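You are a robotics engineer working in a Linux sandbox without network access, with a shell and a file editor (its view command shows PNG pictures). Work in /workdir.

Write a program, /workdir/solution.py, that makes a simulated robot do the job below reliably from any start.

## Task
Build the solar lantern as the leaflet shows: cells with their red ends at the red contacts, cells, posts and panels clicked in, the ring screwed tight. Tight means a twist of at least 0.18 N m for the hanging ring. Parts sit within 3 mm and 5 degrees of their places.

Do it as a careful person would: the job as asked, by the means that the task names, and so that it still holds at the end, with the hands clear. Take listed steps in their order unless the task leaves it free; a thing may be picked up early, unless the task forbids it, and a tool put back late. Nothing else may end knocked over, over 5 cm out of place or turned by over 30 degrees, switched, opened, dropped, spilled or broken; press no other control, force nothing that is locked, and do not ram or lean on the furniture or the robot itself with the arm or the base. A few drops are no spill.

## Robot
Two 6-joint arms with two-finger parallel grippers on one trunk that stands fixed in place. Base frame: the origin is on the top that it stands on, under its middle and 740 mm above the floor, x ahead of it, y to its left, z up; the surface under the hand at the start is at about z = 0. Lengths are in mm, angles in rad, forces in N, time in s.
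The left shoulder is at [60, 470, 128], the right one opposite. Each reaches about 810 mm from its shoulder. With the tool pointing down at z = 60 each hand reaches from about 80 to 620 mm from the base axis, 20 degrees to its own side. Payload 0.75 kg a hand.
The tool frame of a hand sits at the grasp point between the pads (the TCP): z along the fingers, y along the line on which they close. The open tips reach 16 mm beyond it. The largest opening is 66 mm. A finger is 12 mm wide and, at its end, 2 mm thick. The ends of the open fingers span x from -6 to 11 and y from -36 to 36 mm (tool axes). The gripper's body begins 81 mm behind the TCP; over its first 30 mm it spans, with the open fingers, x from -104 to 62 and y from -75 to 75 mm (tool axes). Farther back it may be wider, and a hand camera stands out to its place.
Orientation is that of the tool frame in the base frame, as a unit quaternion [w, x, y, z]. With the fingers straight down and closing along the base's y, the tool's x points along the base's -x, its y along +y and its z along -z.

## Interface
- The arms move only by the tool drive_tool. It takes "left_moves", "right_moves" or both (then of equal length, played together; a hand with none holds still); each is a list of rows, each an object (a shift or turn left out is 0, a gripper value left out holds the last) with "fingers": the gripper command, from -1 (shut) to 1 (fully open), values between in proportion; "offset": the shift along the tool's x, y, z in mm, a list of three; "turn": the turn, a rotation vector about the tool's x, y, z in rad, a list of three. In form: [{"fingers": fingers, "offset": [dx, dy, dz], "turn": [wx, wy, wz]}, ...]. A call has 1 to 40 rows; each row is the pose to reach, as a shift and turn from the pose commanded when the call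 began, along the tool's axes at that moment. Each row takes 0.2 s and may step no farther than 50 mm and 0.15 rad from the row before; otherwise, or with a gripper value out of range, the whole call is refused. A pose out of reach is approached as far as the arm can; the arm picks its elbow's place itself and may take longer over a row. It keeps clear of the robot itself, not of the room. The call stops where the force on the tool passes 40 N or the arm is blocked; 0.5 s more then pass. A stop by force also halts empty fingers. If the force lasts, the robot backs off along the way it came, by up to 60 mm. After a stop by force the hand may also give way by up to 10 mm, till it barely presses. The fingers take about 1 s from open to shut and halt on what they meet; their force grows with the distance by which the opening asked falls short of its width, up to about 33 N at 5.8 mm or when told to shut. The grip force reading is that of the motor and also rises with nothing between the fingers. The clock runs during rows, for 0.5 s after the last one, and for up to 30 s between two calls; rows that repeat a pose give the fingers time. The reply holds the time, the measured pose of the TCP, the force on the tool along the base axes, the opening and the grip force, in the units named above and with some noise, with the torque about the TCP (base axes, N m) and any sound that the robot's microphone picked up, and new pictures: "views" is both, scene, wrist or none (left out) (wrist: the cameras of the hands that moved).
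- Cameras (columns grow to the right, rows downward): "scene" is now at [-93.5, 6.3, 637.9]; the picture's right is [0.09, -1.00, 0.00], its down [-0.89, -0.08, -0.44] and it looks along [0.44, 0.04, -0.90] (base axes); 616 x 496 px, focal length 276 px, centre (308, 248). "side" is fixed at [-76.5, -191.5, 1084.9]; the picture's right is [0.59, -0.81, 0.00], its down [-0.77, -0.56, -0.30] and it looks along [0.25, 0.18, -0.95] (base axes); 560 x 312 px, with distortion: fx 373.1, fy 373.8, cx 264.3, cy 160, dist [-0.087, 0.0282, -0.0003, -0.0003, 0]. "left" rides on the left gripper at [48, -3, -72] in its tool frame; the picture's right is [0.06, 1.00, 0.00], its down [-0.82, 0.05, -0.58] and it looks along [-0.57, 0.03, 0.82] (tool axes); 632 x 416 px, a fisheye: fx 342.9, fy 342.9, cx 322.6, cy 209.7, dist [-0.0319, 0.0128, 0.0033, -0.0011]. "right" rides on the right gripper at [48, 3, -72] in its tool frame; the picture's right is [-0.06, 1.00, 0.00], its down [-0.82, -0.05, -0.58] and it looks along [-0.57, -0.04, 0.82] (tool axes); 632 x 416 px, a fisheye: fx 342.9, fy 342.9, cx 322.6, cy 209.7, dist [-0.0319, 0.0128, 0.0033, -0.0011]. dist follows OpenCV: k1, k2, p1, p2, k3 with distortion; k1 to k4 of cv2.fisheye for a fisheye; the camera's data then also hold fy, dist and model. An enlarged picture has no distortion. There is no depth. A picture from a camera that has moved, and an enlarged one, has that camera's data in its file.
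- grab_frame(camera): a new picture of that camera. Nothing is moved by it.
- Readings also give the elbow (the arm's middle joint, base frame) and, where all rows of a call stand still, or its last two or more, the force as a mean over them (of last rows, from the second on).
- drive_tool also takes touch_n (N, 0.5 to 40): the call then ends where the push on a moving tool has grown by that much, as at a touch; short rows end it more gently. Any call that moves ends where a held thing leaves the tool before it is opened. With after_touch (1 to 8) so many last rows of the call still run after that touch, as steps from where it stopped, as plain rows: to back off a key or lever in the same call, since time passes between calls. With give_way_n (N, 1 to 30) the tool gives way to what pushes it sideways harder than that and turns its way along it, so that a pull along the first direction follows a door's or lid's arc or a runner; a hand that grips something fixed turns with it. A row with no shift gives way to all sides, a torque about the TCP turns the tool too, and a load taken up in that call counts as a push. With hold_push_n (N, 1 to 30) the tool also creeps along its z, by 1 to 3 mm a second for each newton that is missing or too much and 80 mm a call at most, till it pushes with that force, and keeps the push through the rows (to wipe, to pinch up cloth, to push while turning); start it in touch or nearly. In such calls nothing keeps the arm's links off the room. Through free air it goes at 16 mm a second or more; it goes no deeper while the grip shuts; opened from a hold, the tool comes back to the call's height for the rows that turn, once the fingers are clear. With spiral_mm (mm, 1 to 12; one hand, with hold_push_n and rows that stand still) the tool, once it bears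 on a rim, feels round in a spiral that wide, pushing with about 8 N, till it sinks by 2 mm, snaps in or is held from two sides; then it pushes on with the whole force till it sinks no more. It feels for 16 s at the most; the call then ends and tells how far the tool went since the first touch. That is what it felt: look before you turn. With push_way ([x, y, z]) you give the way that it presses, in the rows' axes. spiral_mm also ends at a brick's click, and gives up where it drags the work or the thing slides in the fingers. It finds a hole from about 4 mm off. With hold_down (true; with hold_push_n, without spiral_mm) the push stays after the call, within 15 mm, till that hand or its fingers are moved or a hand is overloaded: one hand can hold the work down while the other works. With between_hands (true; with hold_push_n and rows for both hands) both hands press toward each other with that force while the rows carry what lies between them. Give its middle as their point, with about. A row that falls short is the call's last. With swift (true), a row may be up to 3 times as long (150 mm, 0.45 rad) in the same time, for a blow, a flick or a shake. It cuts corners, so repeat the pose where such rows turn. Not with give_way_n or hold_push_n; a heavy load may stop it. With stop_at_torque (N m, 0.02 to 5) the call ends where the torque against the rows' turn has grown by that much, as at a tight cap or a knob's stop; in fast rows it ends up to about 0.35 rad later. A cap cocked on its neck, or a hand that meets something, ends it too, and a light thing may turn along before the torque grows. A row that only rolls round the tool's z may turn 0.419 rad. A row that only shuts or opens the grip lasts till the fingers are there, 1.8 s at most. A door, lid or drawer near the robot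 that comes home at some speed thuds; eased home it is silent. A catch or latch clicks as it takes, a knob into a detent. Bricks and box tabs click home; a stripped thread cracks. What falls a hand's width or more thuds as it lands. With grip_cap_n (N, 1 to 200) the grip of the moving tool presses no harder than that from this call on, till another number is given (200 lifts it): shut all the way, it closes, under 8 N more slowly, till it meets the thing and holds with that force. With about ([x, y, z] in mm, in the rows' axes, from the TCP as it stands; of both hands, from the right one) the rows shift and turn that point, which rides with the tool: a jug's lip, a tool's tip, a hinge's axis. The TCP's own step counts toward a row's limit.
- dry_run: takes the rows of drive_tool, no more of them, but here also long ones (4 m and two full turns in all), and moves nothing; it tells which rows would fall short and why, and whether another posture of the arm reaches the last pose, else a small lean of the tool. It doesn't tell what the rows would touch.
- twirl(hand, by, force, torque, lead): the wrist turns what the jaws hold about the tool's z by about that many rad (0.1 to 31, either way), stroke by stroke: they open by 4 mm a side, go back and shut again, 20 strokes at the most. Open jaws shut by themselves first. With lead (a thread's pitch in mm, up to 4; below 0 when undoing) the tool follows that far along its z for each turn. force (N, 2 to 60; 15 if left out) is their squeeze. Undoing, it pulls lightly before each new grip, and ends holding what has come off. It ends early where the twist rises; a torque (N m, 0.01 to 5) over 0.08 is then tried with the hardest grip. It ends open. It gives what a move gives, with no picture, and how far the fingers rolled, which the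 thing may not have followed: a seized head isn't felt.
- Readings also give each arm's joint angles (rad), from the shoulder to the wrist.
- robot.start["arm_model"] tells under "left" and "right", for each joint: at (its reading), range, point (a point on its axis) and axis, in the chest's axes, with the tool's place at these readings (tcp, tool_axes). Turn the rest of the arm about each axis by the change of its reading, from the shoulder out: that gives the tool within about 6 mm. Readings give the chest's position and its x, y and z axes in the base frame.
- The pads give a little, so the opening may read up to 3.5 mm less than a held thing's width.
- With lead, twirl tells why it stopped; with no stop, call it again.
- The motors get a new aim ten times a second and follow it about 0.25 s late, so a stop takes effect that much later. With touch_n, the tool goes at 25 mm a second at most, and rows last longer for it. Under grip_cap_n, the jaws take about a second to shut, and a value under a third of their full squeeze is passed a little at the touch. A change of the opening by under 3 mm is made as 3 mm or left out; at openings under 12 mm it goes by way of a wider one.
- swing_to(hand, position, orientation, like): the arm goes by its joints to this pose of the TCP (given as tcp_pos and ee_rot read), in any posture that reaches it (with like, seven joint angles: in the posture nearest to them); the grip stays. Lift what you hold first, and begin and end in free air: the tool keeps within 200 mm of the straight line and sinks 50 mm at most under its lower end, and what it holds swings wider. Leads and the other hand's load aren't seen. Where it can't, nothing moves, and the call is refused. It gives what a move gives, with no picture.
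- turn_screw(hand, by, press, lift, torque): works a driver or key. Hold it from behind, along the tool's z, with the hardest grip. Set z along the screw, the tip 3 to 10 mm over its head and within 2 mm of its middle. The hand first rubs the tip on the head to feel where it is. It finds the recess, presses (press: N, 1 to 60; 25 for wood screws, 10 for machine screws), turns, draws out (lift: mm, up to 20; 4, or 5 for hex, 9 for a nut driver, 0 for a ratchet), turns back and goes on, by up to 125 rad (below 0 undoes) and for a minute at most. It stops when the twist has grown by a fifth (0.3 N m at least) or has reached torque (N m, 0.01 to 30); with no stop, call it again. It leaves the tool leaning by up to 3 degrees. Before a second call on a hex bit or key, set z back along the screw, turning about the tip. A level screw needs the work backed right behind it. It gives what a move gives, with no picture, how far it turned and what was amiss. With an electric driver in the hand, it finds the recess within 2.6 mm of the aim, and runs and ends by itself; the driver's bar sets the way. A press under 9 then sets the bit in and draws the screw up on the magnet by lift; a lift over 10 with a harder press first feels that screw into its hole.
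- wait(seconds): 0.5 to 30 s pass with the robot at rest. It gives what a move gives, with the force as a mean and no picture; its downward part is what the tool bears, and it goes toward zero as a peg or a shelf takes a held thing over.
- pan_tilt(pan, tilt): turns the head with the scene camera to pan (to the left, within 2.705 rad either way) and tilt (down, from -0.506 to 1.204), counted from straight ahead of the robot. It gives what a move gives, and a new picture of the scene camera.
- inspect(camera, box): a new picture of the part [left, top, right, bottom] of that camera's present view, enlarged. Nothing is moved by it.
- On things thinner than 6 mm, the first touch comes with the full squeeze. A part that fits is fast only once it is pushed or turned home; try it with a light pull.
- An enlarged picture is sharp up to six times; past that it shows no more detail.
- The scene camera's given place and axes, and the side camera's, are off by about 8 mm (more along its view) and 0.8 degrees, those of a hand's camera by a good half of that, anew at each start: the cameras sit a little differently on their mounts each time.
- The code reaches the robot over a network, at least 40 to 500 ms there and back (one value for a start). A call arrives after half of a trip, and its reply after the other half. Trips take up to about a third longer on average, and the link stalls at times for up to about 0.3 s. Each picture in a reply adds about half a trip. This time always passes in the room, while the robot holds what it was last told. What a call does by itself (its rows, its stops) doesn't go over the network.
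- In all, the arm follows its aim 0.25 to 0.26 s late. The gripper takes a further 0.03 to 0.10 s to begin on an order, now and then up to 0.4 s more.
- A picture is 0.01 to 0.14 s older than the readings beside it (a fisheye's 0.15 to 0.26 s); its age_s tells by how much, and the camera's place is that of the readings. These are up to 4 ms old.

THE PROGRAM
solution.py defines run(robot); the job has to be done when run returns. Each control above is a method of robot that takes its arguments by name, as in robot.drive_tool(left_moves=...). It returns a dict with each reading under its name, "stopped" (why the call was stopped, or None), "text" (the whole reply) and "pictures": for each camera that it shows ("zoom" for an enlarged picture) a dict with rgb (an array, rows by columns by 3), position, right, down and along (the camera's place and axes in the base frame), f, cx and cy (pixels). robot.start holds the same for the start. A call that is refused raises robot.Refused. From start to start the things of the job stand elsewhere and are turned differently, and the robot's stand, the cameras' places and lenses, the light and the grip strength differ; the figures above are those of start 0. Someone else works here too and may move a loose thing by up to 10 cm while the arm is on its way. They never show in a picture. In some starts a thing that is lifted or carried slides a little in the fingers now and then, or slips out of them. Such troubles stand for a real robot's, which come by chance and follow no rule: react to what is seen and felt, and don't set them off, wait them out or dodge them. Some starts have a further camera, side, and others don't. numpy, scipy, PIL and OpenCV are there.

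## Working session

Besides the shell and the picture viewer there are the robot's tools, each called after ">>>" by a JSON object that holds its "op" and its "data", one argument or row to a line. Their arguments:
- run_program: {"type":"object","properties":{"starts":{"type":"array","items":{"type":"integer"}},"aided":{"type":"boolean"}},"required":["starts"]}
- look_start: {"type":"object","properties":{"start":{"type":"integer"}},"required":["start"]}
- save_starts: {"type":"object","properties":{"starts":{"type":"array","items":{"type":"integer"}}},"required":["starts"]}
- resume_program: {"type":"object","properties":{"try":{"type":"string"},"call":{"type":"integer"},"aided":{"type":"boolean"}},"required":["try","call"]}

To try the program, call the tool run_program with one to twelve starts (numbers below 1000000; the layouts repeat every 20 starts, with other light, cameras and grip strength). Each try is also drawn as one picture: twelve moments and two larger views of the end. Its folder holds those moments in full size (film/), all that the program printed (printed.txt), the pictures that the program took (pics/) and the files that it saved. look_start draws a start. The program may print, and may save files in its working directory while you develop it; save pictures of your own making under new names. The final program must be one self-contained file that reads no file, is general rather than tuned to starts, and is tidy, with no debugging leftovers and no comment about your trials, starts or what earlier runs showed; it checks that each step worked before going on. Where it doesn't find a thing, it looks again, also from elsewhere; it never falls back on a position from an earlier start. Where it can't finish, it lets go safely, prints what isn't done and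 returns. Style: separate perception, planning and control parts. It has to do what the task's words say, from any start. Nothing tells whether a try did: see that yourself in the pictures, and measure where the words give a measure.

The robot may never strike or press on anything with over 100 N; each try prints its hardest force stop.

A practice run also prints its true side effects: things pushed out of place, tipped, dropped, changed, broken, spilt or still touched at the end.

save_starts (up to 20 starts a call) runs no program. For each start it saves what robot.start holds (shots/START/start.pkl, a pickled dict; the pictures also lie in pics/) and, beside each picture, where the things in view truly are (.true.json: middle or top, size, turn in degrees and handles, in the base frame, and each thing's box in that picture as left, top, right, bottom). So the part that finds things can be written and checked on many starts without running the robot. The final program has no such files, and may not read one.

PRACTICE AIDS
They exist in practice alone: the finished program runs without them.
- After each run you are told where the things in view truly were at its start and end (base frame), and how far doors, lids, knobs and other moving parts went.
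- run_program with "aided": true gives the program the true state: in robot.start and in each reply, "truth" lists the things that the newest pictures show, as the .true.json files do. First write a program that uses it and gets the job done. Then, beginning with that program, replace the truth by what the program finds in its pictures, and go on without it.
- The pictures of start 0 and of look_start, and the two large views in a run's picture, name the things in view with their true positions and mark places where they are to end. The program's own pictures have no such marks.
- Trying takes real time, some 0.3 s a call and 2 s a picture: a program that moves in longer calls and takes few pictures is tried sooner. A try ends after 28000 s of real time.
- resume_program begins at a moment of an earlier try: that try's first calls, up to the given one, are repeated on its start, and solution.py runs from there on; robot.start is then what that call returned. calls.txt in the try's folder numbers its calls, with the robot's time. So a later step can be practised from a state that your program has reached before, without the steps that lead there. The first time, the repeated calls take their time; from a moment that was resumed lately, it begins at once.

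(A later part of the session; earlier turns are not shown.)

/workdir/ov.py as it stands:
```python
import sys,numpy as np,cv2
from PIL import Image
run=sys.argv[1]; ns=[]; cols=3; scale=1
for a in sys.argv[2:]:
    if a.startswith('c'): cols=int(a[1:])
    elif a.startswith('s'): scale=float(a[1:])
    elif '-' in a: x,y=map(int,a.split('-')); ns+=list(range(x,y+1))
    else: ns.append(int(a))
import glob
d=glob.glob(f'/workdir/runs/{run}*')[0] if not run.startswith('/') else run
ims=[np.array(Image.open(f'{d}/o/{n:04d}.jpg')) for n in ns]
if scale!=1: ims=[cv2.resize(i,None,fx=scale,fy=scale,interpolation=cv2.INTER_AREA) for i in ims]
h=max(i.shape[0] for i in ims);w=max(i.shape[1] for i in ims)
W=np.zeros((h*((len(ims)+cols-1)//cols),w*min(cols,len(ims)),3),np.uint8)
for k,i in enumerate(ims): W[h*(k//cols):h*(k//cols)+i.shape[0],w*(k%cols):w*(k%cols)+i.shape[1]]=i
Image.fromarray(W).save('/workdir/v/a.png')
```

View /workdir/v/a.png

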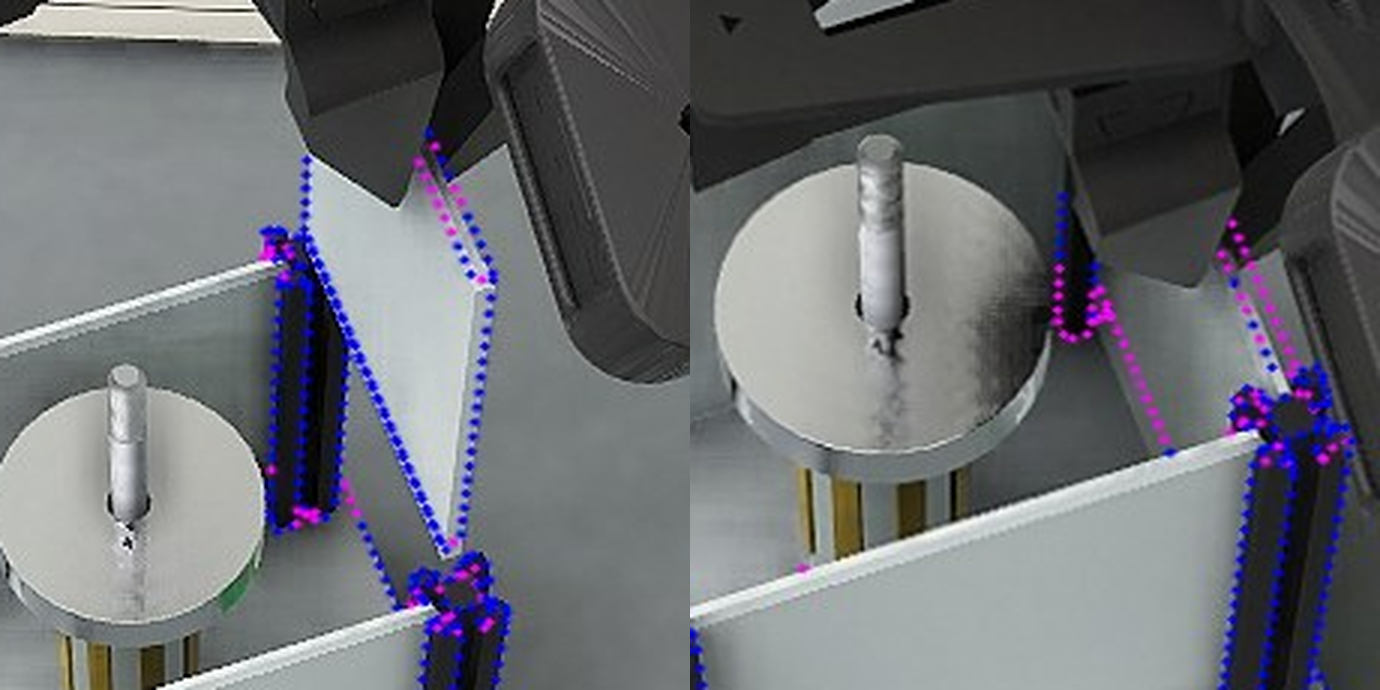

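```bash
cd /workdir; python3 ov.py 038_start41 261-264 289-290 c3 s0.7; sed -n '828,842p;995,1030p' runs/038_start41/log.txt | sed 's/  */ /g' | cut -c1-230
```

```text
[776 1132s] < fetch right 
[776 1132s] > insert right (0.0,0.0,154.0 y0.0 l0.0)
[777 1142s] < travel Room (202.5,22.5,211.2 y54.2 l176.1) miss [ 0.68 -1.22 2.15][ 0.15 -0.26 -0.13] F[ -4. -13.3 -5.1] w3.6 load(1.2,0.6,173.0 y132.0 l0.4)
[777 1142s] > enter right (-0.0,0.0,154.0 y132.2 l0.2)
[777 1142s] > size_up right (-0.0,0.0,154.0 y132.2 l0.2)
[777 1142s] > check_grip right
[780 1143s] track ring [259, 260] 0.76/93 0.95/77 | 0.76/123 0.37/29 | 0.78/123 0.91/76 | 0.76/124 0.47/38 => 0.2 0.2 -2.3 |0.3 0.2 0.8
[783 1145s] refine [261, 262] base 0.99/308, roof 0.63/255, seal 0.67/107, ring 0.79/134 ; base -0.3 -1.8 1.2 |-0.1 0.3 0.1; scene 0.5 2.6 -0.3 |-0.0 0.0 -0.0; pinch -1.0 0.1 0.7 |0.1 1.4 -0.5
[784 1147s] < slide (200.6,21.5,211.4 y54.6 l176.5) miss [-0.2 -0.04 1.62][ 0.12 -0.3 -0.09] F[-1.2 -4.9 -1.4] w3.6 load(0.6,-0.4,173.4 y132.1 l1.4)
[785 1149s] < slide (200.6,21.5,211.4 y54.6 l176.5) miss [-1.2 -0.96 -3.6 ][-0.34 0.22 0.31] F[1. 4.8 4.4] w3.6 load(1.5,-2.0,168.2 y132.5 l0.7)
[786 1150s] < slide (200.6,21.5,211.4 y54.6 l176.5) miss [-0.18 0.18 -0.38][-0.12 0.04 0.14] F[ -3.9 -12.2 -4.6] w3.6 load(0.5,-0.6,171.4 y132.3 l1.0)
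[787 1151s] < dip (201.0,23.1,200.4 y54.6 l177.6) 7 miss [ 0.02 -0.22 6.87] droop[-2.04 -3.15] F[-1.2 -4.6 -0.9] w3.6 load(0.1,-0.1,167.7 y132.0 l0.7)
[790 1152s] refine [263, 264] base 0.06/19, roof 0.32/128, seal 0.64/102, ring 0.40/26 ; base 0.1 -0.1 0.5 |-0.2 0.4 0.2; scene 0.3 0.9 0.8 |-0.0 0.0 -0.0
[790 1152s] ! enter the lantern is not where it was seen
[790 1152s] ! insert the lantern is not where it was seen
[955 1447s] > locate right solar panel
[958 1448s] track solar panel [283, 284] 0.99/283 0.99/218 => -0.8 1.0 -0.7 |0.2 0.1 -0.2
[958 1448s] < locate 1.45 
[960 1452s] < slide (28.5,-225.2,53.4 y-90.1 l169.9) miss [-0.55 1.36 0.22][-0.06 -0.08 -0.12] F[0. 1.4 3.3] w38.1
[961 1454s] < slide (28.7,-221.7,33.7 y-90.1 l169.9) miss [-0.56 0.47 -0.15][ 0.05 -0.22 0.25] F[-0.3 0.1 3.1] w38.1
[963 1457s] < slide (28.4,-221.5,58.0 y-89.9 l169.8) miss [-0.19 0.8 1.52][ 0.1 -0.04 0.02] F[-0.7 1.1 -3.9] w24.9
[963 1457s] > check_grip right
[966 1458s] track solar panel [285, 286] 0.98/295 0.98/163 => -0.6 0.0 0.1 |0.2 0.7 0.3
[966 1458s] < fetch right 
[966 1458s] > insert right (0.0,31.0,128.8 y0.0 l0.0)
[967 1468s] < travel Room (239.4,1.2,159.0 y-77.0 l168.9) miss [ 0.55 -0.95 -0.22][ 0.19 -0.12 -0.23] F[0.2 1.3 2.3] w24.9 load(0.9,31.5,140.7 y-0.2 l0.2)
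[967 1468s] > enter right (0.0,31.0,128.8 y0.0 l0.0)
[967 1468s] > size_up right (0.0,31.0,128.8 y0.0 l0.0)
[967 1468s] > check_grip right
[970 1470s] track solar panel [287, 288] 0.74/225 0.92/154 | 0.74/225 0.61/101 | 0.73/222 0.92/154 | 0.74/229 0.61/102 => -0.2 -0.1 0.4 |-0.7 -0.2 0.1
[973 1472s] refine [289, 290] roof 0.25/163, solar panel 0.75/290 ; base -3.3 1.1 -0.3 |0.1 0.1 -1.9; scene -1.3 1.4 0.2 |-0.0 -0.0 -0.0; pinch 0.0 -0.0 -0.2 |-0.3 -0.2 0.1
[973 1472s] ! size_up the lantern is not where it was seen
[973 1472s] ! enter the lantern is not where it was seen
[973 1472s] ! insert the lantern is not where it was seen
[973 1472s] ! install the lantern is not where it was seen
[973 1472s] === STEP 16r1 call 973
[973 1472s] > recover
[973 1472s] > withdraw left
[973 1472s] > find_lantern
[974 1472s] track deck [291] 0.75/459 | 0.75/456 | 0.75/459 => 6.9 1.3 0.3 |-0.1 0.1 -2.0
[974 1472s] === STEP 16 call 974 real 1548 setbacks 1
[974 1472s] > install solar panel (0.0,31.0,128.8 y0.0 l0.0)
[974 1472s] > insert right (0.0,31.0,128.8 y0.0 l0.0)
[975 1478s] < slide (239.6,-0.1,168.0 y-77.2 l168.9) miss [-0.71 0.77 1.35][ 0.36 -0.08 0.1 ] F[-0.3 -0.5 -4.5] w24.9 load(-7.5,28.9,150.4 y1.9 l0.9)
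[976 1482s] < travel Room (241.0,-6.2,160.1 y-78.9 l169.4) miss [-0.64 0.53 -0.16][ 0.13 -0.05 0.07] F[-3.7 -9.9 -2.3] w24.9 load(-0.7,30.4,140.7 y0.1 l0.1)
[976 1482s] > enter right (-0.0,31.0,128.8 y-0.0 l0.0)
[976 1482s] > size_up right (-0.0,31.0,128.8 y-0.0 l0.0)
[976 1482s] > check_grip right
[979 1483s] track solar panel [292, 293] 0.76/231 0.95/139 | 0.77/235 0.77/113 | 0.74/226 0.95/157 | 0.71/219 0.67/113 => -0.0 -0.0 0.1 |-0.2 -0.0 -0.0
[982 1485s] refine [294, 295] roof 0.84/566, solar panel 0.82/302 ; base -0.6 -0.3 -0.3 |0.1 -0.0 0.1; scene -1.2 1.3 1.1 |-0.0 -0.0 -0.0; pinch 0.1 -0.0 -0.3 |-0.3 -0.1 0.1
[983 1487s] < slide (239.7,-5.9,160.0 y-78.6 l168.5) miss [-0.08 -0.18 0.85][-0.04 0.19 0.02] F[ 5.6 11.4 1.1] w24.9 load(0.3,30.7,142.6 y0.0 l1.1)
```

View /workdir/v/a.png

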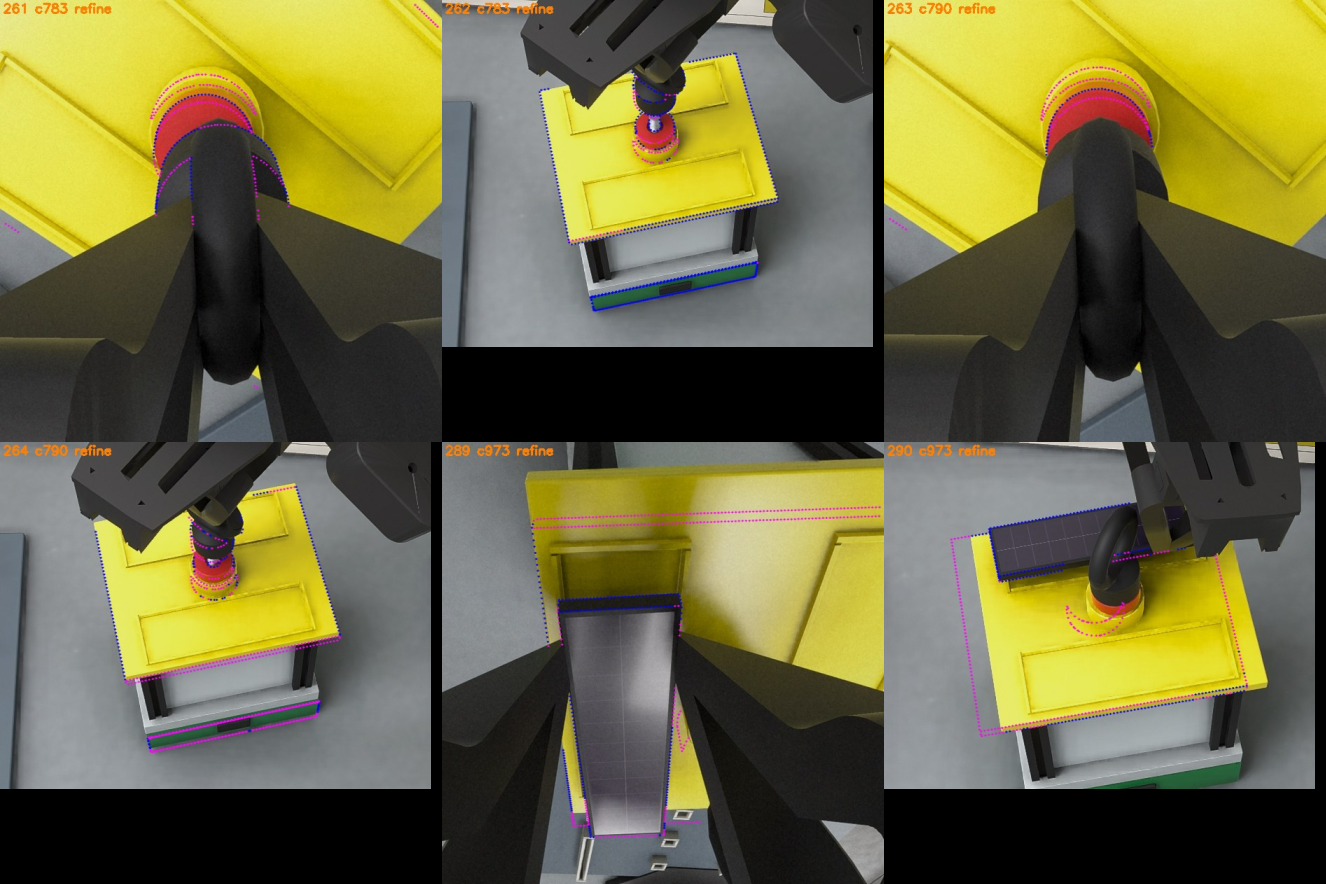

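```bash
cd /workdir; f(){ sed 's/  */ /g; s/ [0-9]*s\]/]/; s/\[ /[/g; s/ Room//; s/refine/R/; s/droop\[[^]]*\]//' | cut -c1-210; }; awk '/=== STEP 4 /{f=1} f{print} /=== STEP 4r1/{exit}' runs/038_start40/log.txt | f | sed -n '6,60p'
```

```text
[303] < travel (201.8,-319.0,71.3 y-120.5 l168.0) miss [-0.03 -1.08 -0.47][-0.14 0.15 0.28] F[3.5 5.4 -0.2] w50.0
[304] > locate right mirror cone
[307] track mirror cone [113, 114] 0.83/244 0.83/34 | 0.84/246 0.84/33 | 0.84/245 0.84/33 | 0.83/244 0.83/34 => -1.0 0.5 0.1 |0.0 0.1 -0.0
[307] < locate 1.11 
[309] < slide (200.1,-322.9,46.9 y-120.5 l168.1) miss [-0.31 -1.06 -0.74][-0.18 -0.06 -0.33] F[-0.1 1.5 3.3] w58.0
[310] < slide (198.0,-326.5,27.3 y-120.5 l168.1) miss [-0.35 -0.81 0.09][-0.12 0.03 -0.04] F[-0.7 2.2 3.3] w58.0
[312] < slide (197.6,-327.9,51.5 y-120.6 l167.8) miss [-0.11 0.29 0.26][0.14 0. -0.02] F[-0.7 0.7 -4.8] w45.0
[312] > check_grip right
[315] track mirror cone [115, 116] 0.61/207 1.00/1 | 0.62/208 1.00/1 | 0.61/206 1.00/1 | 0.62/208 1.00/1 => -0.4 -0.0 -0.6 |-0.4 0.1 1.0
[315] < fetch right 
[315] > insert right (0.0,0.0,107.0 y0.0 l0.0)
[317] < travel (200.5,9.6,189.9 y51.0 l168.4) miss [-0.35 -0.55 -0.46][-0.23 0.06 -0.21] F[-3.3 -11.1 -3.1] w44.9 load(0.9,-1.0,169.5 y119.8 l0.2)
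[317] > enter right (0.0,0.0,107.0 y120.0 l0.0)
[317] > size_up right (0.0,0.0,107.0 y120.0 l0.0)
[317] > check_grip right
[320] track mirror cone [117, 118] 0.53/181 0.42/9 | 0.17/51 0.04/1 | 0.45/155 0.18/4 | 0.51/173 0.42/9 => -0.0 -0.0 -0.0 |-0.1 0.4 0.7
[323] R [119, 120] deck 0.97/550, base 0.92/374, LED column 0.77/114, mirror cone 0.43/126 ; base 0.6 -0.6 -0.4 |-0.5 -0.3 -0.0; scene 0.8 0.5 -0.3 |0.0 -0.0 0.0; pinch -0.0 -0.0 0.0 |-0.0 -0.1 0.1
[324] < slide (200.2,7.5,190.4 y51.6 l167.6) miss [0.05 -0.43 0.12][-0.11 0.19 -0.46] F[2.9 12.1 2.3] w44.9 load(1.5,-1.1,171.1 y119.5 l1.1)
[325] < dip (200.5,8.7,179.5 y51.7 l168.8) 7 miss [-1.34 -0.52 7.61]  F[-0.9 -4. -0.1] w44.9 load(0.3,-1.9,167.6 y120.3 l0.9)
[328] R [121, 122] deck 0.98/556, base 0.92/382, LED column 0.78/118, mirror cone 0.24/4 ; base -0.5 0.1 -0.2 |-0.5 -0.3 -0.0; scene 0.4 0.4 -0.4 |0.0 -0.0 0.0
[329] < dip (200.4,9.2,179.7 y51.7 l168.8) 3.50 miss [-0.4 -1.46 3.3 ]  F[-1.7 -3.9 -0.4] w44.9 load(1.5,-1.3,163.3 y120.1 l0.3)
[330] < dip (200.4,9.2,179.7 y51.7 l168.8) -4.50 miss [0.59 0.3 -1.89]  F[-1.1 -4.9 2.2] w44.9 load(0.2,0.2,158.1 y119.8 l0.2)
[331] < dip (200.4,9.2,179.7 y51.7 l168.8) -7 miss [0.35 0.26 -2.22]  F[-2.7 -7. 4.2] w45.1 load(0.1,-0.0,157.8 y120.1 l0.2)
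[332] < slide (200.8,9.5,189.7 y51.8 l168.8) miss [-0.03 -0.73 1.21][-0.02 -0.15 0.08] F[0.5 1.9 -5. ] w45.1 load(0.9,-0.4,171.2 y120.1 l0.0)
[332] < enter False 
[332] > enter right (0.0,0.0,107.0 y120.0 l0.0)
[332] > size_up right (0.0,0.0,107.0 y120.0 l0.0)
[332] > check_grip right
[335] track mirror cone [123, 124] 0.47/161 0.38/8 | 0.20/57 0.03/1 | 0.47/160 0.34/7 | 0.47/160 0.38/8 => -0.0 0.1 -0.0 |-0.1 -0.1 0.5
[338] R [125, 126] deck 0.97/551, base 0.92/378, LED column 0.81/120, mirror cone 0.45/131 ; base 0.3 0.0 -0.3 |-0.5 -0.3 0.0; scene 0.7 0.5 -0.3 |0.0 -0.0 -0.0; pinch 0.0 -0.0 -0.0 |-0.0 0.1 0.0
[339] < slide (200.2,7.7,190.4 y52.2 l167.5) miss [0.44 -0.28 -0.19][0.15 -0. -0.18] F[3.4 11.3 1.7] w45.0 load(1.4,-0.7,170.8 y119.8 l1.4)
[340] < dip (200.5,9.0,179.5 y52.3 l168.7) 7 miss [-0.55 -2.24 5.03]  F[-3.3 -8.9 -3.1] w45.0 load(2.2,-1.8,165.0 y120.1 l0.4)
[343] R [127, 128] deck 0.98/567, base 0.94/393, LED column 0.80/118, mirror cone 0.24/4 ; base 0.1 -0.3 -0.3 |-0.5 -0.3 0.0; scene 0.9 0.7 -0.3 |0.0 -0.0 -0.0
[344] < dip (200.3,8.8,179.5 y52.3 l168.7) 3.50 miss [0.91 0.54 4.5 ]  F[-0.6 -3.3 0.9] w45.0 load(0.1,0.6,164.5 y119.8 l1.1)
[345] < dip (200.3,8.8,179.5 y52.3 l168.7) -4.50 miss [0.27 0.68 -1.89]  F[-0.7 -0.7 4.9] w45.0 load(-0.3,0.1,158.1 y119.8 l0.4)
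[346] < dip (200.3,8.8,179.5 y52.3 l168.7) -7 miss [0.14 0.67 -2.01]  F[-0.8 -2.4 6.3] w45.0 load(-0.3,-0.1,158.0 y120.2 l0.4)
[347] < slide (200.5,9.4,189.5 y52.4 l168.6) miss [-0.04 0.07 0.79][0.17 -0.07 0.24] F[-1.2 0.9 -5. ] w45.0 load(-0.4,-0.2,170.8 y120.4 l0.5)
[347] < enter False 
[347] > enter right (0.0,0.0,107.0 y120.0 l0.0)
[347] > size_up right (0.0,0.0,107.0 y120.0 l0.0)
[347] > check_grip right
[350] track mirror cone [129, 130] 0.52/179 0.35/7 | 0.18/53 0.02/1 | 0.51/175 0.38/7 | 0.52/178 0.35/7 => -0.0 0.0 -0.0 |-0.1 -0.1 0.2
[353] R [131, 132] deck 0.97/549, base 0.92/379, LED column 0.79/119, mirror cone 0.46/134 ; base -0.4 0.4 -0.3 |-0.4 -0.3 -0.1; scene 0.4 0.5 -0.3 |0.0 -0.0 0.0; pinch 0.0 -0.0 0.0 |-0.0 0.1 0.0
[354] < slide (200.9,8.1,190.5 y52.3 l167.6) miss [0.44 0.17 -0.15][0.07 -0.02 -0.14] F[4.7 12.7 2.1] w45.0 load(1.3,0.3,170.8 y119.9 l1.3)
[355] < dip (201.2,9.3,179.6 y52.4 l168.7) 7 miss [-0.67 -0.99 7.07]  F[-1.7 -4.5 0.9] w45.0 load(1.3,-0.7,167.1 y120.2 l0.7)
[358] R [133, 134] deck 0.97/556, base 0.92/382, LED column 0.80/122, mirror cone 0.25/4 ; base -0.1 0.1 -0.3 |-0.5 -0.3 0.0; scene 0.3 0.4 -0.2 |0.0 -0.0 0.0
[359] < dip (201.3,9.4,179.5 y52.4 l168.7) 3.50 miss [-0.07 -0.98 2.24]  F[-1.7 -6.2 -1.8] w45.0 load(1.5,-0.1,162.2 y119.7 l0.2)
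[360] < dip (201.3,9.4,179.5 y52.4 l168.7) -4.50 miss [0.03 0.83 -1.3 ]  F[-2.9 -5. 3.4] w45.0 load(-0.2,0.6,158.7 y120.1 l0.2)
[361] < dip (201.3,9.4,179.5 y52.4 l168.7) -7 miss [-0.08 0.82 -1.4 ]  F[-2. -5.7 6.1] w45.0 load(-0.2,0.5,158.6 y120.0 l0.2)
[362] < slide (201.3,10.2,189.5 y52.3 l168.7) miss [-0.05 0.07 0.7 ][0.09 -0.08 0.14] F[-0.5 2.4 -4. ] w45.0 load(-0.3,0.5,170.7 y120.1 l0.3)
[362] < enter False 
[362] ! insert the mirror cone doesn't enter
[362] ! install the mirror cone doesn't enter
[362] === STEP 4r1 call 362
```

```bash
cd /workdir; f(){ sed 's/  */ /g; s/ [0-9]*s\]/]/; s/\[ /[/g; s/ Room//; s/refine/R/; s/droop\[[^]]*\]//' | cut -c1-210; }; grep -m1 -B16 "! lower the mirror" runs/038_start42/log.txt | f; echo; grep -m1 -B8 "! grasp the grip missed" runs/038_start42/log.txt | f; echo;  grep -m1 -B16 "! lower the seal" runs/038_start46/log.txt | f
```

```text
[317] < slide (200.6,24.6,191.2 y41.9 l169.0) miss [1.03 0.37 -1.53][-0.08 -0.13 -0.2 ] F[-3. -9.3 -3.5] w45.1 load(-0.8,1.3,168.5 y149.7 l1.3)
[317] < enter False 
[317] > enter right (0.0,0.0,107.0 y150.0 l0.0)
[317] > size_up right (0.0,0.0,107.0 y150.0 l0.0)
[317] > check_grip right
[320] track mirror cone [122, 123] 0.44/150 0.72/33 | 0.46/158 0.44/20 | 0.09/30 0.71/33 | 0.45/152 0.70/32 => 0.0 0.0 -0.0 |-0.0 0.4 0.2
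[323] R [124, 125] deck 0.97/539, base 0.78/305, LED column 0.86/132, mirror cone 0.46/142 ; base -0.2 0.1 -0.2 |0.0 -0.1 0.0; scene 0.5 0.5 -1.3 |-0.0 -0.0 -0.0; pinch -0.0 -0.0 0.1 |-0.2 -0.3 -0.0
[324] < slide (199.8,22.9,191.8 y41.9 l167.1) miss [-0.98 0.32 0.36][0.18 0.16 0.21] F[3.2 12.3 3.3] w45.1 load(0.9,-1.0,171.3 y150.2 l1.4)
[325] < dip (200.1,24.1,180.9 y42.0 l168.1) 7 miss [-0.32 -0.67 5. ]  F[-1.6 -7.2 -1.5] w45.1 load(0.9,-0.1,165.0 y150.0 l0.6)
[328] R [126, 127] deck 0.96/529, base 0.79/311, LED column 0.86/138, mirror cone 0.43/13 ; base -0.1 -0.0 -0.1 |0.0 -0.1 0.0; scene 0.3 0.4 -1.3 |-0.0 -0.0 -0.0
[329] < dip (200.1,24.2,181.0 y42.0 l168.1) 3.50 miss [-1.17 -0.42 1.4 ]  F[-2.4 -9.6 -2.9] w45.1 load(0.9,-0.9,161.4 y150.0 l0.2)
[330] < dip (200.1,24.2,181.0 y42.0 l168.1) -4.50 miss [0.36 -0.15 -2.6 ]  F[-0.6 -4.1 2.8] w45.1 load(0.1,0.4,157.4 y150.0 l0.3)
[331] < dip (200.1,24.2,181.0 y42.0 l168.1) -7 miss [0.47 -0.38 -3. ]  F[-2.2 -8.2 2.8] w45.1 load(0.3,0.6,157.0 y150.0 l0.4)
[331] < enter True 
[331] > lower right (0.0,0.0,107.0 y150.0 l0.0)
[332] < slide (200.1,24.2,169.0 y42.0 l168.1) miss [0.58 -0.58 8.99][0.88 -0.41 -0.17] F[2.4 5.9 6.9] w45.1 load(0.1,0.8,157.1 y149.8 l1.0)
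[332] ! lower the mirror cone sticks

[703] < travel (227.3,-222.6,81.1 y-89.4 l168.0) miss [-0.05 0.04 -0.91][-0.06 -0.14 0.19] F[0.8 2.4 2.7] w65.8
[704] > locate right roof
[707] track roof [225, 226] 0.78/402 0.85/342 | 0.78/403 0.85/344 | 0.78/403 0.85/343 | 0.78/402 0.85/342 => -0.7 -0.1 -0.4 |-0.1 -0.0 0.0
[707] < locate 0.82 
[709] < slide (227.3,-216.7,56.2 y-89.4 l168.0) miss [1.36 0.71 1.53][0.23 -0.15 0.3 ] F[0.6 0.6 3.4] w37.8
[710] < slide (227.2,-212.6,36.7 y-89.4 l168.0) miss [0.93 1.03 0.68][0.14 -0.31 0.09] F[1.5 -0.2 2.7] w37.8
[711] < slide (227.2,-212.6,36.7 y-89.4 l168.0) miss [0.64 -1.11 0.51][-0.12 0.09 0.09] F[1.5 0.2 0.8] w37.8
[712] < slide (227.2,-212.6,36.7 y-89.4 l168.0) miss [0.74 -0.96 -0.22][0.01 -0.19 0.16] F[1.7 0.2 2.1] w37.8
[713] ! grasp the grip missed the roof

[733] < fetch right 
[733] > insert right (0.0,0.0,141.2 y0.0 l0.0)
[734] < travel (201.1,26.2,188.8 y38.9 l165.1) miss [0.55 0.9 0.29][0.03 0.04 -0.08] F[-3.4 -10.6 -2.4] w20.2 load(-0.7,0.6,170.3 y119.9 l0.0)
[734] > enter right (0.0,-0.0,141.2 y120.0 l0.0)
[734] > size_up right (0.0,-0.0,141.2 y120.0 l0.0)
[734] > check_grip right
[737] track seal [247, 248] 0.71/186 0.00/0 | 0.71/185 0.00/0 | 0.71/185 0.00/0 | 0.71/186 0.00/0 => -1.1 0.2 1.3 |0.3 -0.0 0.4
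[740] R [249, 250] base 0.99/308, roof 0.63/191, seal 0.72/184 ; base 0.4 -0.4 0.1 |-0.0 -0.3 0.1; scene -0.3 -0.0 0.6 |-0.0 -0.0 0.0; pinch -0.0 0.0 0.0 |0.1 -0.0 -0.0
[741] < slide (200.7,25.4,191.9 y39.2 l164.1) miss [1.18 0.07 -0.1 ][0.07 0.32 -0.06] F[2.9 12.6 2.1] w20.2 load(1.0,0.8,170.8 y119.9 l1.3)
[742] < dip (200.9,26.6,181.0 y39.4 l165.0) 7 miss [0.42 -0.64 6.48]  F[-1.9 -10.9 -3.3] w20.2 load(0.8,0.3,166.5 y119.9 l0.7)
[745] R [251, 252] base 1.00/307, roof 0.60/198, seal 0.00/0 ; base -0.2 -0.3 0.1 |-0.1 -0.3 -0.0; scene -0.5 0.3 0.1 |-0.0 -0.0 0.0
[746] < dip (200.6,27.0,181.0 y39.4 l165.1) 3.50 miss [-0.09 0.22 2.68]  F[-1.1 -9.9 -3.2] w20.2 load(-0.1,-0.1,162.7 y120.1 l0.7)
[747] < dip (200.6,27.0,181.0 y39.4 l165.1) -4.50 miss [-0.28 0.14 -2.99]  F[-1.4 -8.6 -1.8] w20.2 load(-0.1,-0.3,157.0 y120.0 l1.0)
[747] < enter True 
[747] > lower right (0.0,-0.0,141.2 y120.0 l0.0)
[748] < slide (200.6,27.0,172.2 y39.4 l165.1) miss [0.2 0.41 5.96][0.69 -0.12 0.11] F[2.7 11.6 4.6] w20.2 load(-0.5,0.3,157.2 y120.1 l0.7)
[748] ! lower the seal sticks
```

```bash
cd /workdir; python3 ov.py 038_start40 115 117-121 c3 s0.7; cp v/a.png v/b.png; grep -h "< dip.* -4.50\|< dip.* -7 \|=== STEP" runs/038_start4[0-7]/log.txt | awk '/=== STEP/{s=$0; sub(/.*STEP /,"",s); sub(/ .*/,"",s); next} {m=$0; sub(/.*miss \[/,"",m); sub(/\].*/,"",m); n=split(m,a," "); d=($0 ~ / -7 /)?"b":"a"; r[s]=r[s] " " d a[3]} END{for(k in r) print k, r[k]}' | sort -n
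```

```text
0  a-4.91 a-2.83 a-4.8 a-4.91 a-1.76 b-5.43 a-3.46 a-3.38 a-4.38
1  a-4.61 a-2.3 b-3.38 a-3.3 a-2.46 b-3.2 a-2.31 b-3.17 a-2.53 b-6.21 a-3.02 a-2.08 b-4.02
2  a-4.61 a-5.15 a-5.07 a-6.13 a-6.39 a-5.34 a-1.2 b-7.32 a-8.5
3  a-2.23 b-6.05 a-3.69 a-5.84 a-1.75 b-6.05 a-1.68 b-3.2 a-2.74 b-4.24 a-4.16 a-4.35
4  a-1.89 b-2.22 a-1.89 b-2.01 a-1.3 b-1.4 a-4.16 a-5.44 a-2.29 b-2.79 a-2.6 b-3. a-3.94 a-2.3 b-2.5 a-2.76 b-8.84 a-6.23 a-1.97 b-7.28 a-2.95 a-1.18 b-1.58 a-6.4
5  a-2.95 a-4.65 a-2.56 b-3.92 a-2.8 b-4.78 a-3.21 a-1.31 b-4.48 a-1.98 b-5.61 a-5.09
6  a-3.94 a-2.98 a-4.07 a-1.59 b-5.32 a-3.61 a-1.17 b-5.17 a1.81 b1.8 a-3.76 a-1.55 b-4.72
7  a-3.87 a1.31 b1.3 a-4.89 a-1.66 b-5.38 a-2.95 a-2.31 b-5.03 a-4.31 a-4.27 a-2.35 b-5.4
8  a-3.78 a-4.15 a-4.33 a-4.61 a-4.61 a-4. a-3.27 a-3.59
9  a-3.25 a-1.47 b-1.54 a-4.58 a-3.11 a-4.8 a-4.23 a-2.45 b-7.72 a-1.57 b-1.66 a-1.63 b-1.95 a-5.07 a-2.23 b-5.98
10  a-1.4 b-4.01 a-3.42 a-3.76 a-0.84 b-1.13 a-4.24 a-2.04 b-2.35 a-3.65 a-1.24 b-7.03 a-4.37 a-3.66
11  a-0.39 b-3.79 a-4.28 a-4.97 a-4.2 a-3.85 a-4.84
12  a-3.52 a-1.19 b-4.44 a-4.93 a-3.66 a-3.07
13  a-5.9 a-3.76 a-5.57 a-4.36 a-6.51
14  a-4.96 a-3.03 a-2.42 b-6.33 a-2.99 a-3.28 a-3.27
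15  a-4.78 a-3.05 a-1.5 b-5.07 a-3.58 a-4.08
16  a0.8 a-0.24 a-0.25 a-0.23 a0.25
17  a-0.06 a-0.61 a0.46 a0.04 a0.28
```

View /workdir/v/b.png

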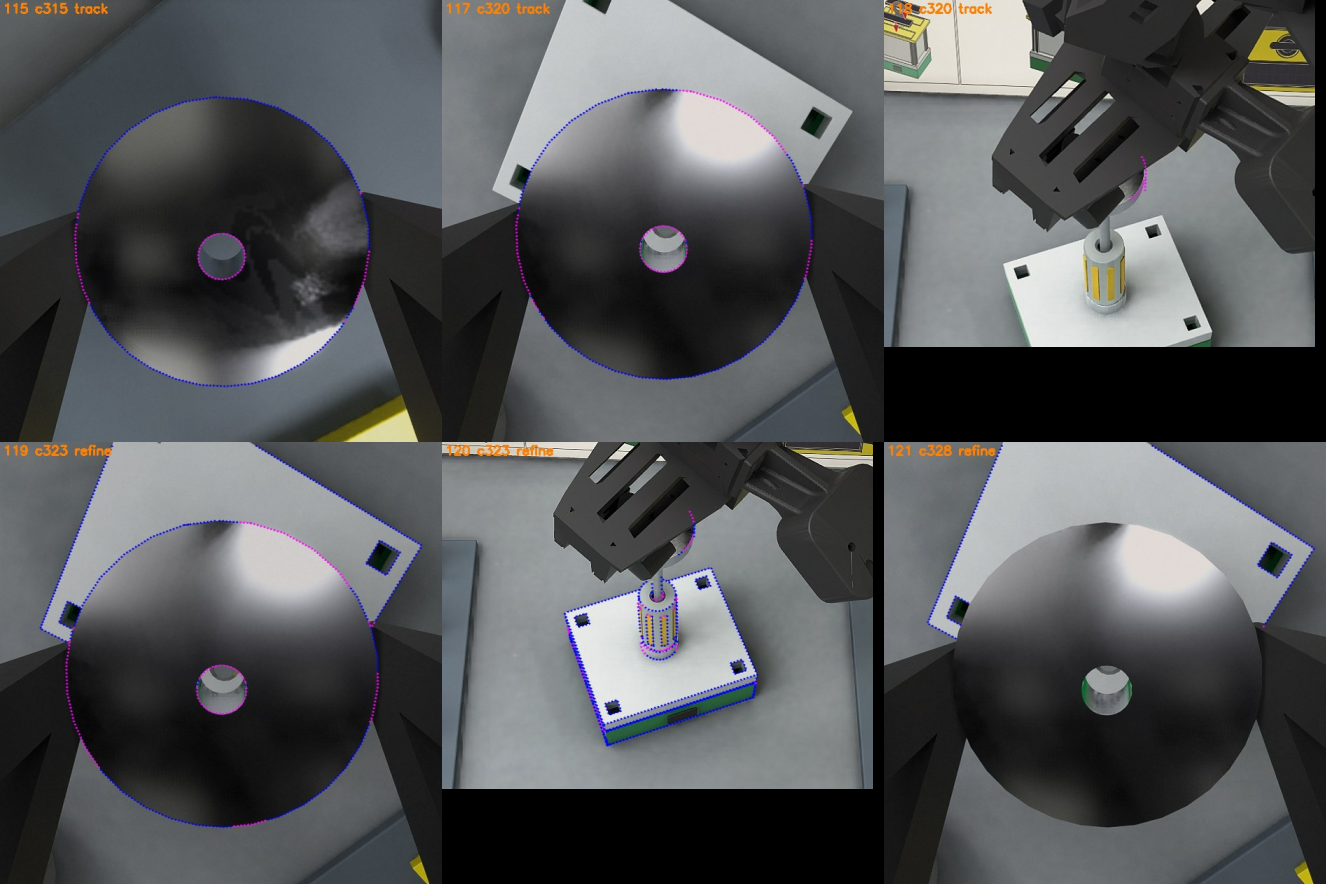

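```bash
cd /workdir; cp -r src src_bak_038; grep -n "^ROOF\|^CONE" src_bak_037/b_kit.py | cut -c1-200; cat ed.py; cat t_pl2.py; grep -h "check_pane" -A3 runs/038_start4[0-7]/log.txt | grep refine | sed 's/;.*//' | awk '{print $(NF-2),$NF}' | paste - - | tr '\n' ';'
```

```text
190:CONE = Kind("mirror cone", cone_shape(), "mirror", 0, 8, 46, leaning(0, 5, (0, 12)), turns(30), ROD_TOP - 107, [BASE, DECK, COLUMN])
197:ROOF = Kind("roof", roof_shape(), "yellow", 180, 8, 26, leaning(0, 14, (0, 12), range(0, 180, 30)), turns(180),
def sub(p,old,new,n=1):
    s=open('/workdir/src/'+p).read(); assert s.count(old)>=1,(p,old[:60]); assert n!=1 or s.count(old)==1,(p,'multi',old[:60]); open('/workdir/src/'+p,'w').write(s.replace(old,new))
def between(p,a,b,new):
    s=open('/workdir/src/'+p).read(); i=s.index(a); j=s.index(b,i) if b else len(s); open('/workdir/src/'+p,'w').write(s[:i]+new+s[j:])
exec(open('/workdir/t_plan.py').read().split("if __name__")[0])
for st in range(int(sys.argv[1]),20,2):
    hands,parts=world(st); base=parts[0]; fix=[Body(foot_shape(),Pose(h.foot)) for h in hands]+[Body(mast_shape()),Body(leaflet_shape(),flat(345,0))]
    base.local=plan_stand(base,base.pose,fix+parts[1:])
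    out=[]; t=time.time()
    for kind,seat in STEPS:
        part=min([p for p in parts if p.kind is kind and p.parent is None],key=lambda p:abs(p.pose.p[1]))
        room=Room([p for p in parts+fix if p is not part])
        if kind is RING: part.local=flat(110,-70,0,-90)
        g=plan_fitting(hands,room,part,base.pose@seat)
        if not g: out.append('NONE-'+kind.name[:3])
        elif kind in PANES: out.append(f'{kind.name[:1]}{g.hand.side[0]}{kind.grips.index(g.grip)}')
        part.parent=base; part.local=seat
    print(st,f'{base.pose.p[:2].round()} {base.pose.yaw:.0f}',' '.join(out),f'{time.time()-t:.0f}s',flush=True)
wide 0.69/227	wide 0.69/228;wide 0.74/243	wide 0.86/258;narrow 0.63/175	narrow 0.62/179;wide 0.82/276	wide 0.85/266;wide 0.86/264	wide 0.87/261;wide 0.90/305	wide 0.84/281;narrow 0.50/156	narrow 0.49/151;narrow 0.67/207	narrow 0.66/199;wide 0.83/218	wide 0.83/216;wide 0.79/211	wide 0.72/193;narrow 0.85/193	narrow 0.86/193;narrow 0.87/202	narrow 0.86/197;wide 0.72/227	wide 0.73/228;wide 0.71/223	wide 0.72/220;wide 0.75/230	wide 0.74/226;narrow 0.39/107	narrow 0.43/108;wide 0.86/287	wide 0.87/284;wide 0.97/293	wide 0.96/216;wide 0.96/211	wide 0.96/210;narrow 0.45/133	narrow 0.44/132;wide 0.84/284	wide 0.84/284;wide 0.85/282	wide 0.85/285;narrow 0.60/164	narrow 0.56/161;narrow 0.60/132	narrow 0.60/132;wide 0.85/276	wide 0.80/265;wide 0.81/265	wide 0.81/261;wide 0.82/271	wide 0.80/261;wide 0.85/283	wide 0.83/277;narrow 0.68/200	narrow 0.67/198;narrow 0.75/168	narrow 0.75/231;wide 0.78/190	wide 0.84/194;wide 0.80/198	wide 0.86/195;narrow 0.53/114	narrow 0.63/134;narrow 0.68/145	narrow 0.67/144;
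```

```bash
cd /workdir; f(){ sed 's/  */ /g; s/ [0-9]*s\]/]/; s/\[ /[/g; s/ Room//; s/refine/R/; s/droop\[[^]]*\]//' | cut -c1-210; }; for s in 40 43 44; do grep -m1 -A12 "> square_up" runs/038_start$s/log.txt | f | grep "travel\|slide\|draw"; echo; done
```

```text
[671] < slide (215.9,-32.8,214.1 y20.0 l179.3) miss [-0.59 1.54 0.03][-0.12 -0. -0.04] F[-5. 17. -7.9] w1.9 load(45.3,-0.6,136.8 y90.1 l0.8)
[673] < travel (91.4,-79.5,106.0 y-160.0 l180.0) miss [-1.29 -0.2 1.53][-0.37 0.01 0.08] F[-1.6 14.6 -2.7] w1.9 load(47.9,-137.3,30.4 y-89.8 l0.3)
[674] < slide (91.4,-79.5,79.0 y-160.0 l180.0) 5.00 miss [-1.06 -1.15 9.82][-0.9 -0.03 -0.19] F[-0.9 -9. 14.8] w2.0 load(49.5,-137.7,11.7 y-90.0 l0.8)
[676] < slide (91.4,-79.5,76.0 y-160.0 l180.0) miss [-0.67 0.68 -1.86][0.07 0.05 -0.12] F[-0.5 -2.6 3.7] w7.8 load(46.6,-136.4,-3.0 y-90.0 l0.2)
[677] < slide (91.4,-79.5,76.0 y-160.0 l180.0) miss [-0.67 0.57 -0.16][0.2 0.05 -0.13] F[-0.5 10. -1.2] w7.8 load(46.6,-136.4,-1.3 y-90.0 l0.3)
[679] < slide (90.8,-79.0,90.9 y-160.1 l179.8) miss [0.27 0.75 2.11][-0.09 0.09 0.07] F[-0.8 1.7 -4.5] w1.9 load(46.2,-135.9,16.0 y-89.9 l0.2)
[679] > withdraw right

[598] < travel (92.1,-80.1,107.1 y177.4 l179.8) miss [-0.44 0.38 -0.1 ][0.18 -0.12 0.2 ] F[1.1 0.8 1.9] w1.8 load(109.9,-107.2,28.5 y-89.9 l0.3)
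[599] < slide (92.1,-80.1,80.1 y177.4 l179.8) 5.00 miss [-0.83 0.72 -1.19][0.13 -0.01 0.18] F[-0.2 4.1 1.3] w1.8 load(109.6,-107.8,0.4 y-89.9 l0.2)
[601] < slide (92.1,-80.1,77.1 y177.4 l179.8) miss [-0.43 -0.09 0.79][-0.13 -0. 0.23] F[0. -1.6 2.8] w7.6 load(110.7,-107.4,-0.6 y-89.9 l0.0)
[603] < slide (91.4,-79.2,92.4 y177.6 l179.7) miss [-0.01 0.69 1.29][-0.11 -0.01 0.01] F[0.4 -6.5 -2.2] w1.8 load(108.8,-107.8,14.9 y-89.9 l0.0)
[603] > withdraw right

[580] < travel (91.3,-80.0,106.1 y-179.3 l179.9) miss [0.38 0.48 -1.95][0.32 0.08 0.24] F[1. -3.3 2.9] w1.9 load(101.9,-116.2,25.0 y-89.7 l0.7)
[581] < slide (91.3,-80.0,79.1 y-179.3 l179.9) 5.00 miss [-0.1 2.61 -3.68][0.69 0.12 -0.13] F[-1.1 12.7 -0.7] w1.9 load(99.1,-116.7,-3.7 y-90.1 l1.0)
[583] < slide (91.3,-80.0,76.1 y-179.3 l179.9) miss [0.37 -0.59 2.08][-0.17 -0.04 0.08] F[0. 3.4 -1.9] w7.6 load(103.5,-116.0,-1.0 y-89.9 l0.2)
[584] < slide (91.3,-80.0,76.1 y-179.3 l179.9) miss [0.47 -1.09 1.48][-0.31 -0.06 -0.03] F[-0.1 -5.5 1. ] w7.6 load(104.2,-115.9,-1.6 y-90.0 l0.1)
[585] < slide (91.3,-80.0,76.1 y-179.3 l179.9) miss [0.18 0.7 -1.04][0.11 -0.02 -0.05] F[1. -11.8 1.5] w7.6 load(101.8,-116.2,-4.1 y-90.0 l0.5)
[587] < slide (91.6,-77.8,90.2 y-179.3 l179.5) miss [-0.51 -0.46 1.62][-0.14 0.11 -0. ] F[0.4 -8.5 -2.6] w1.9 load(100.5,-116.8,13.5 y-90.0 l0.2)
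[587] > withdraw right
```

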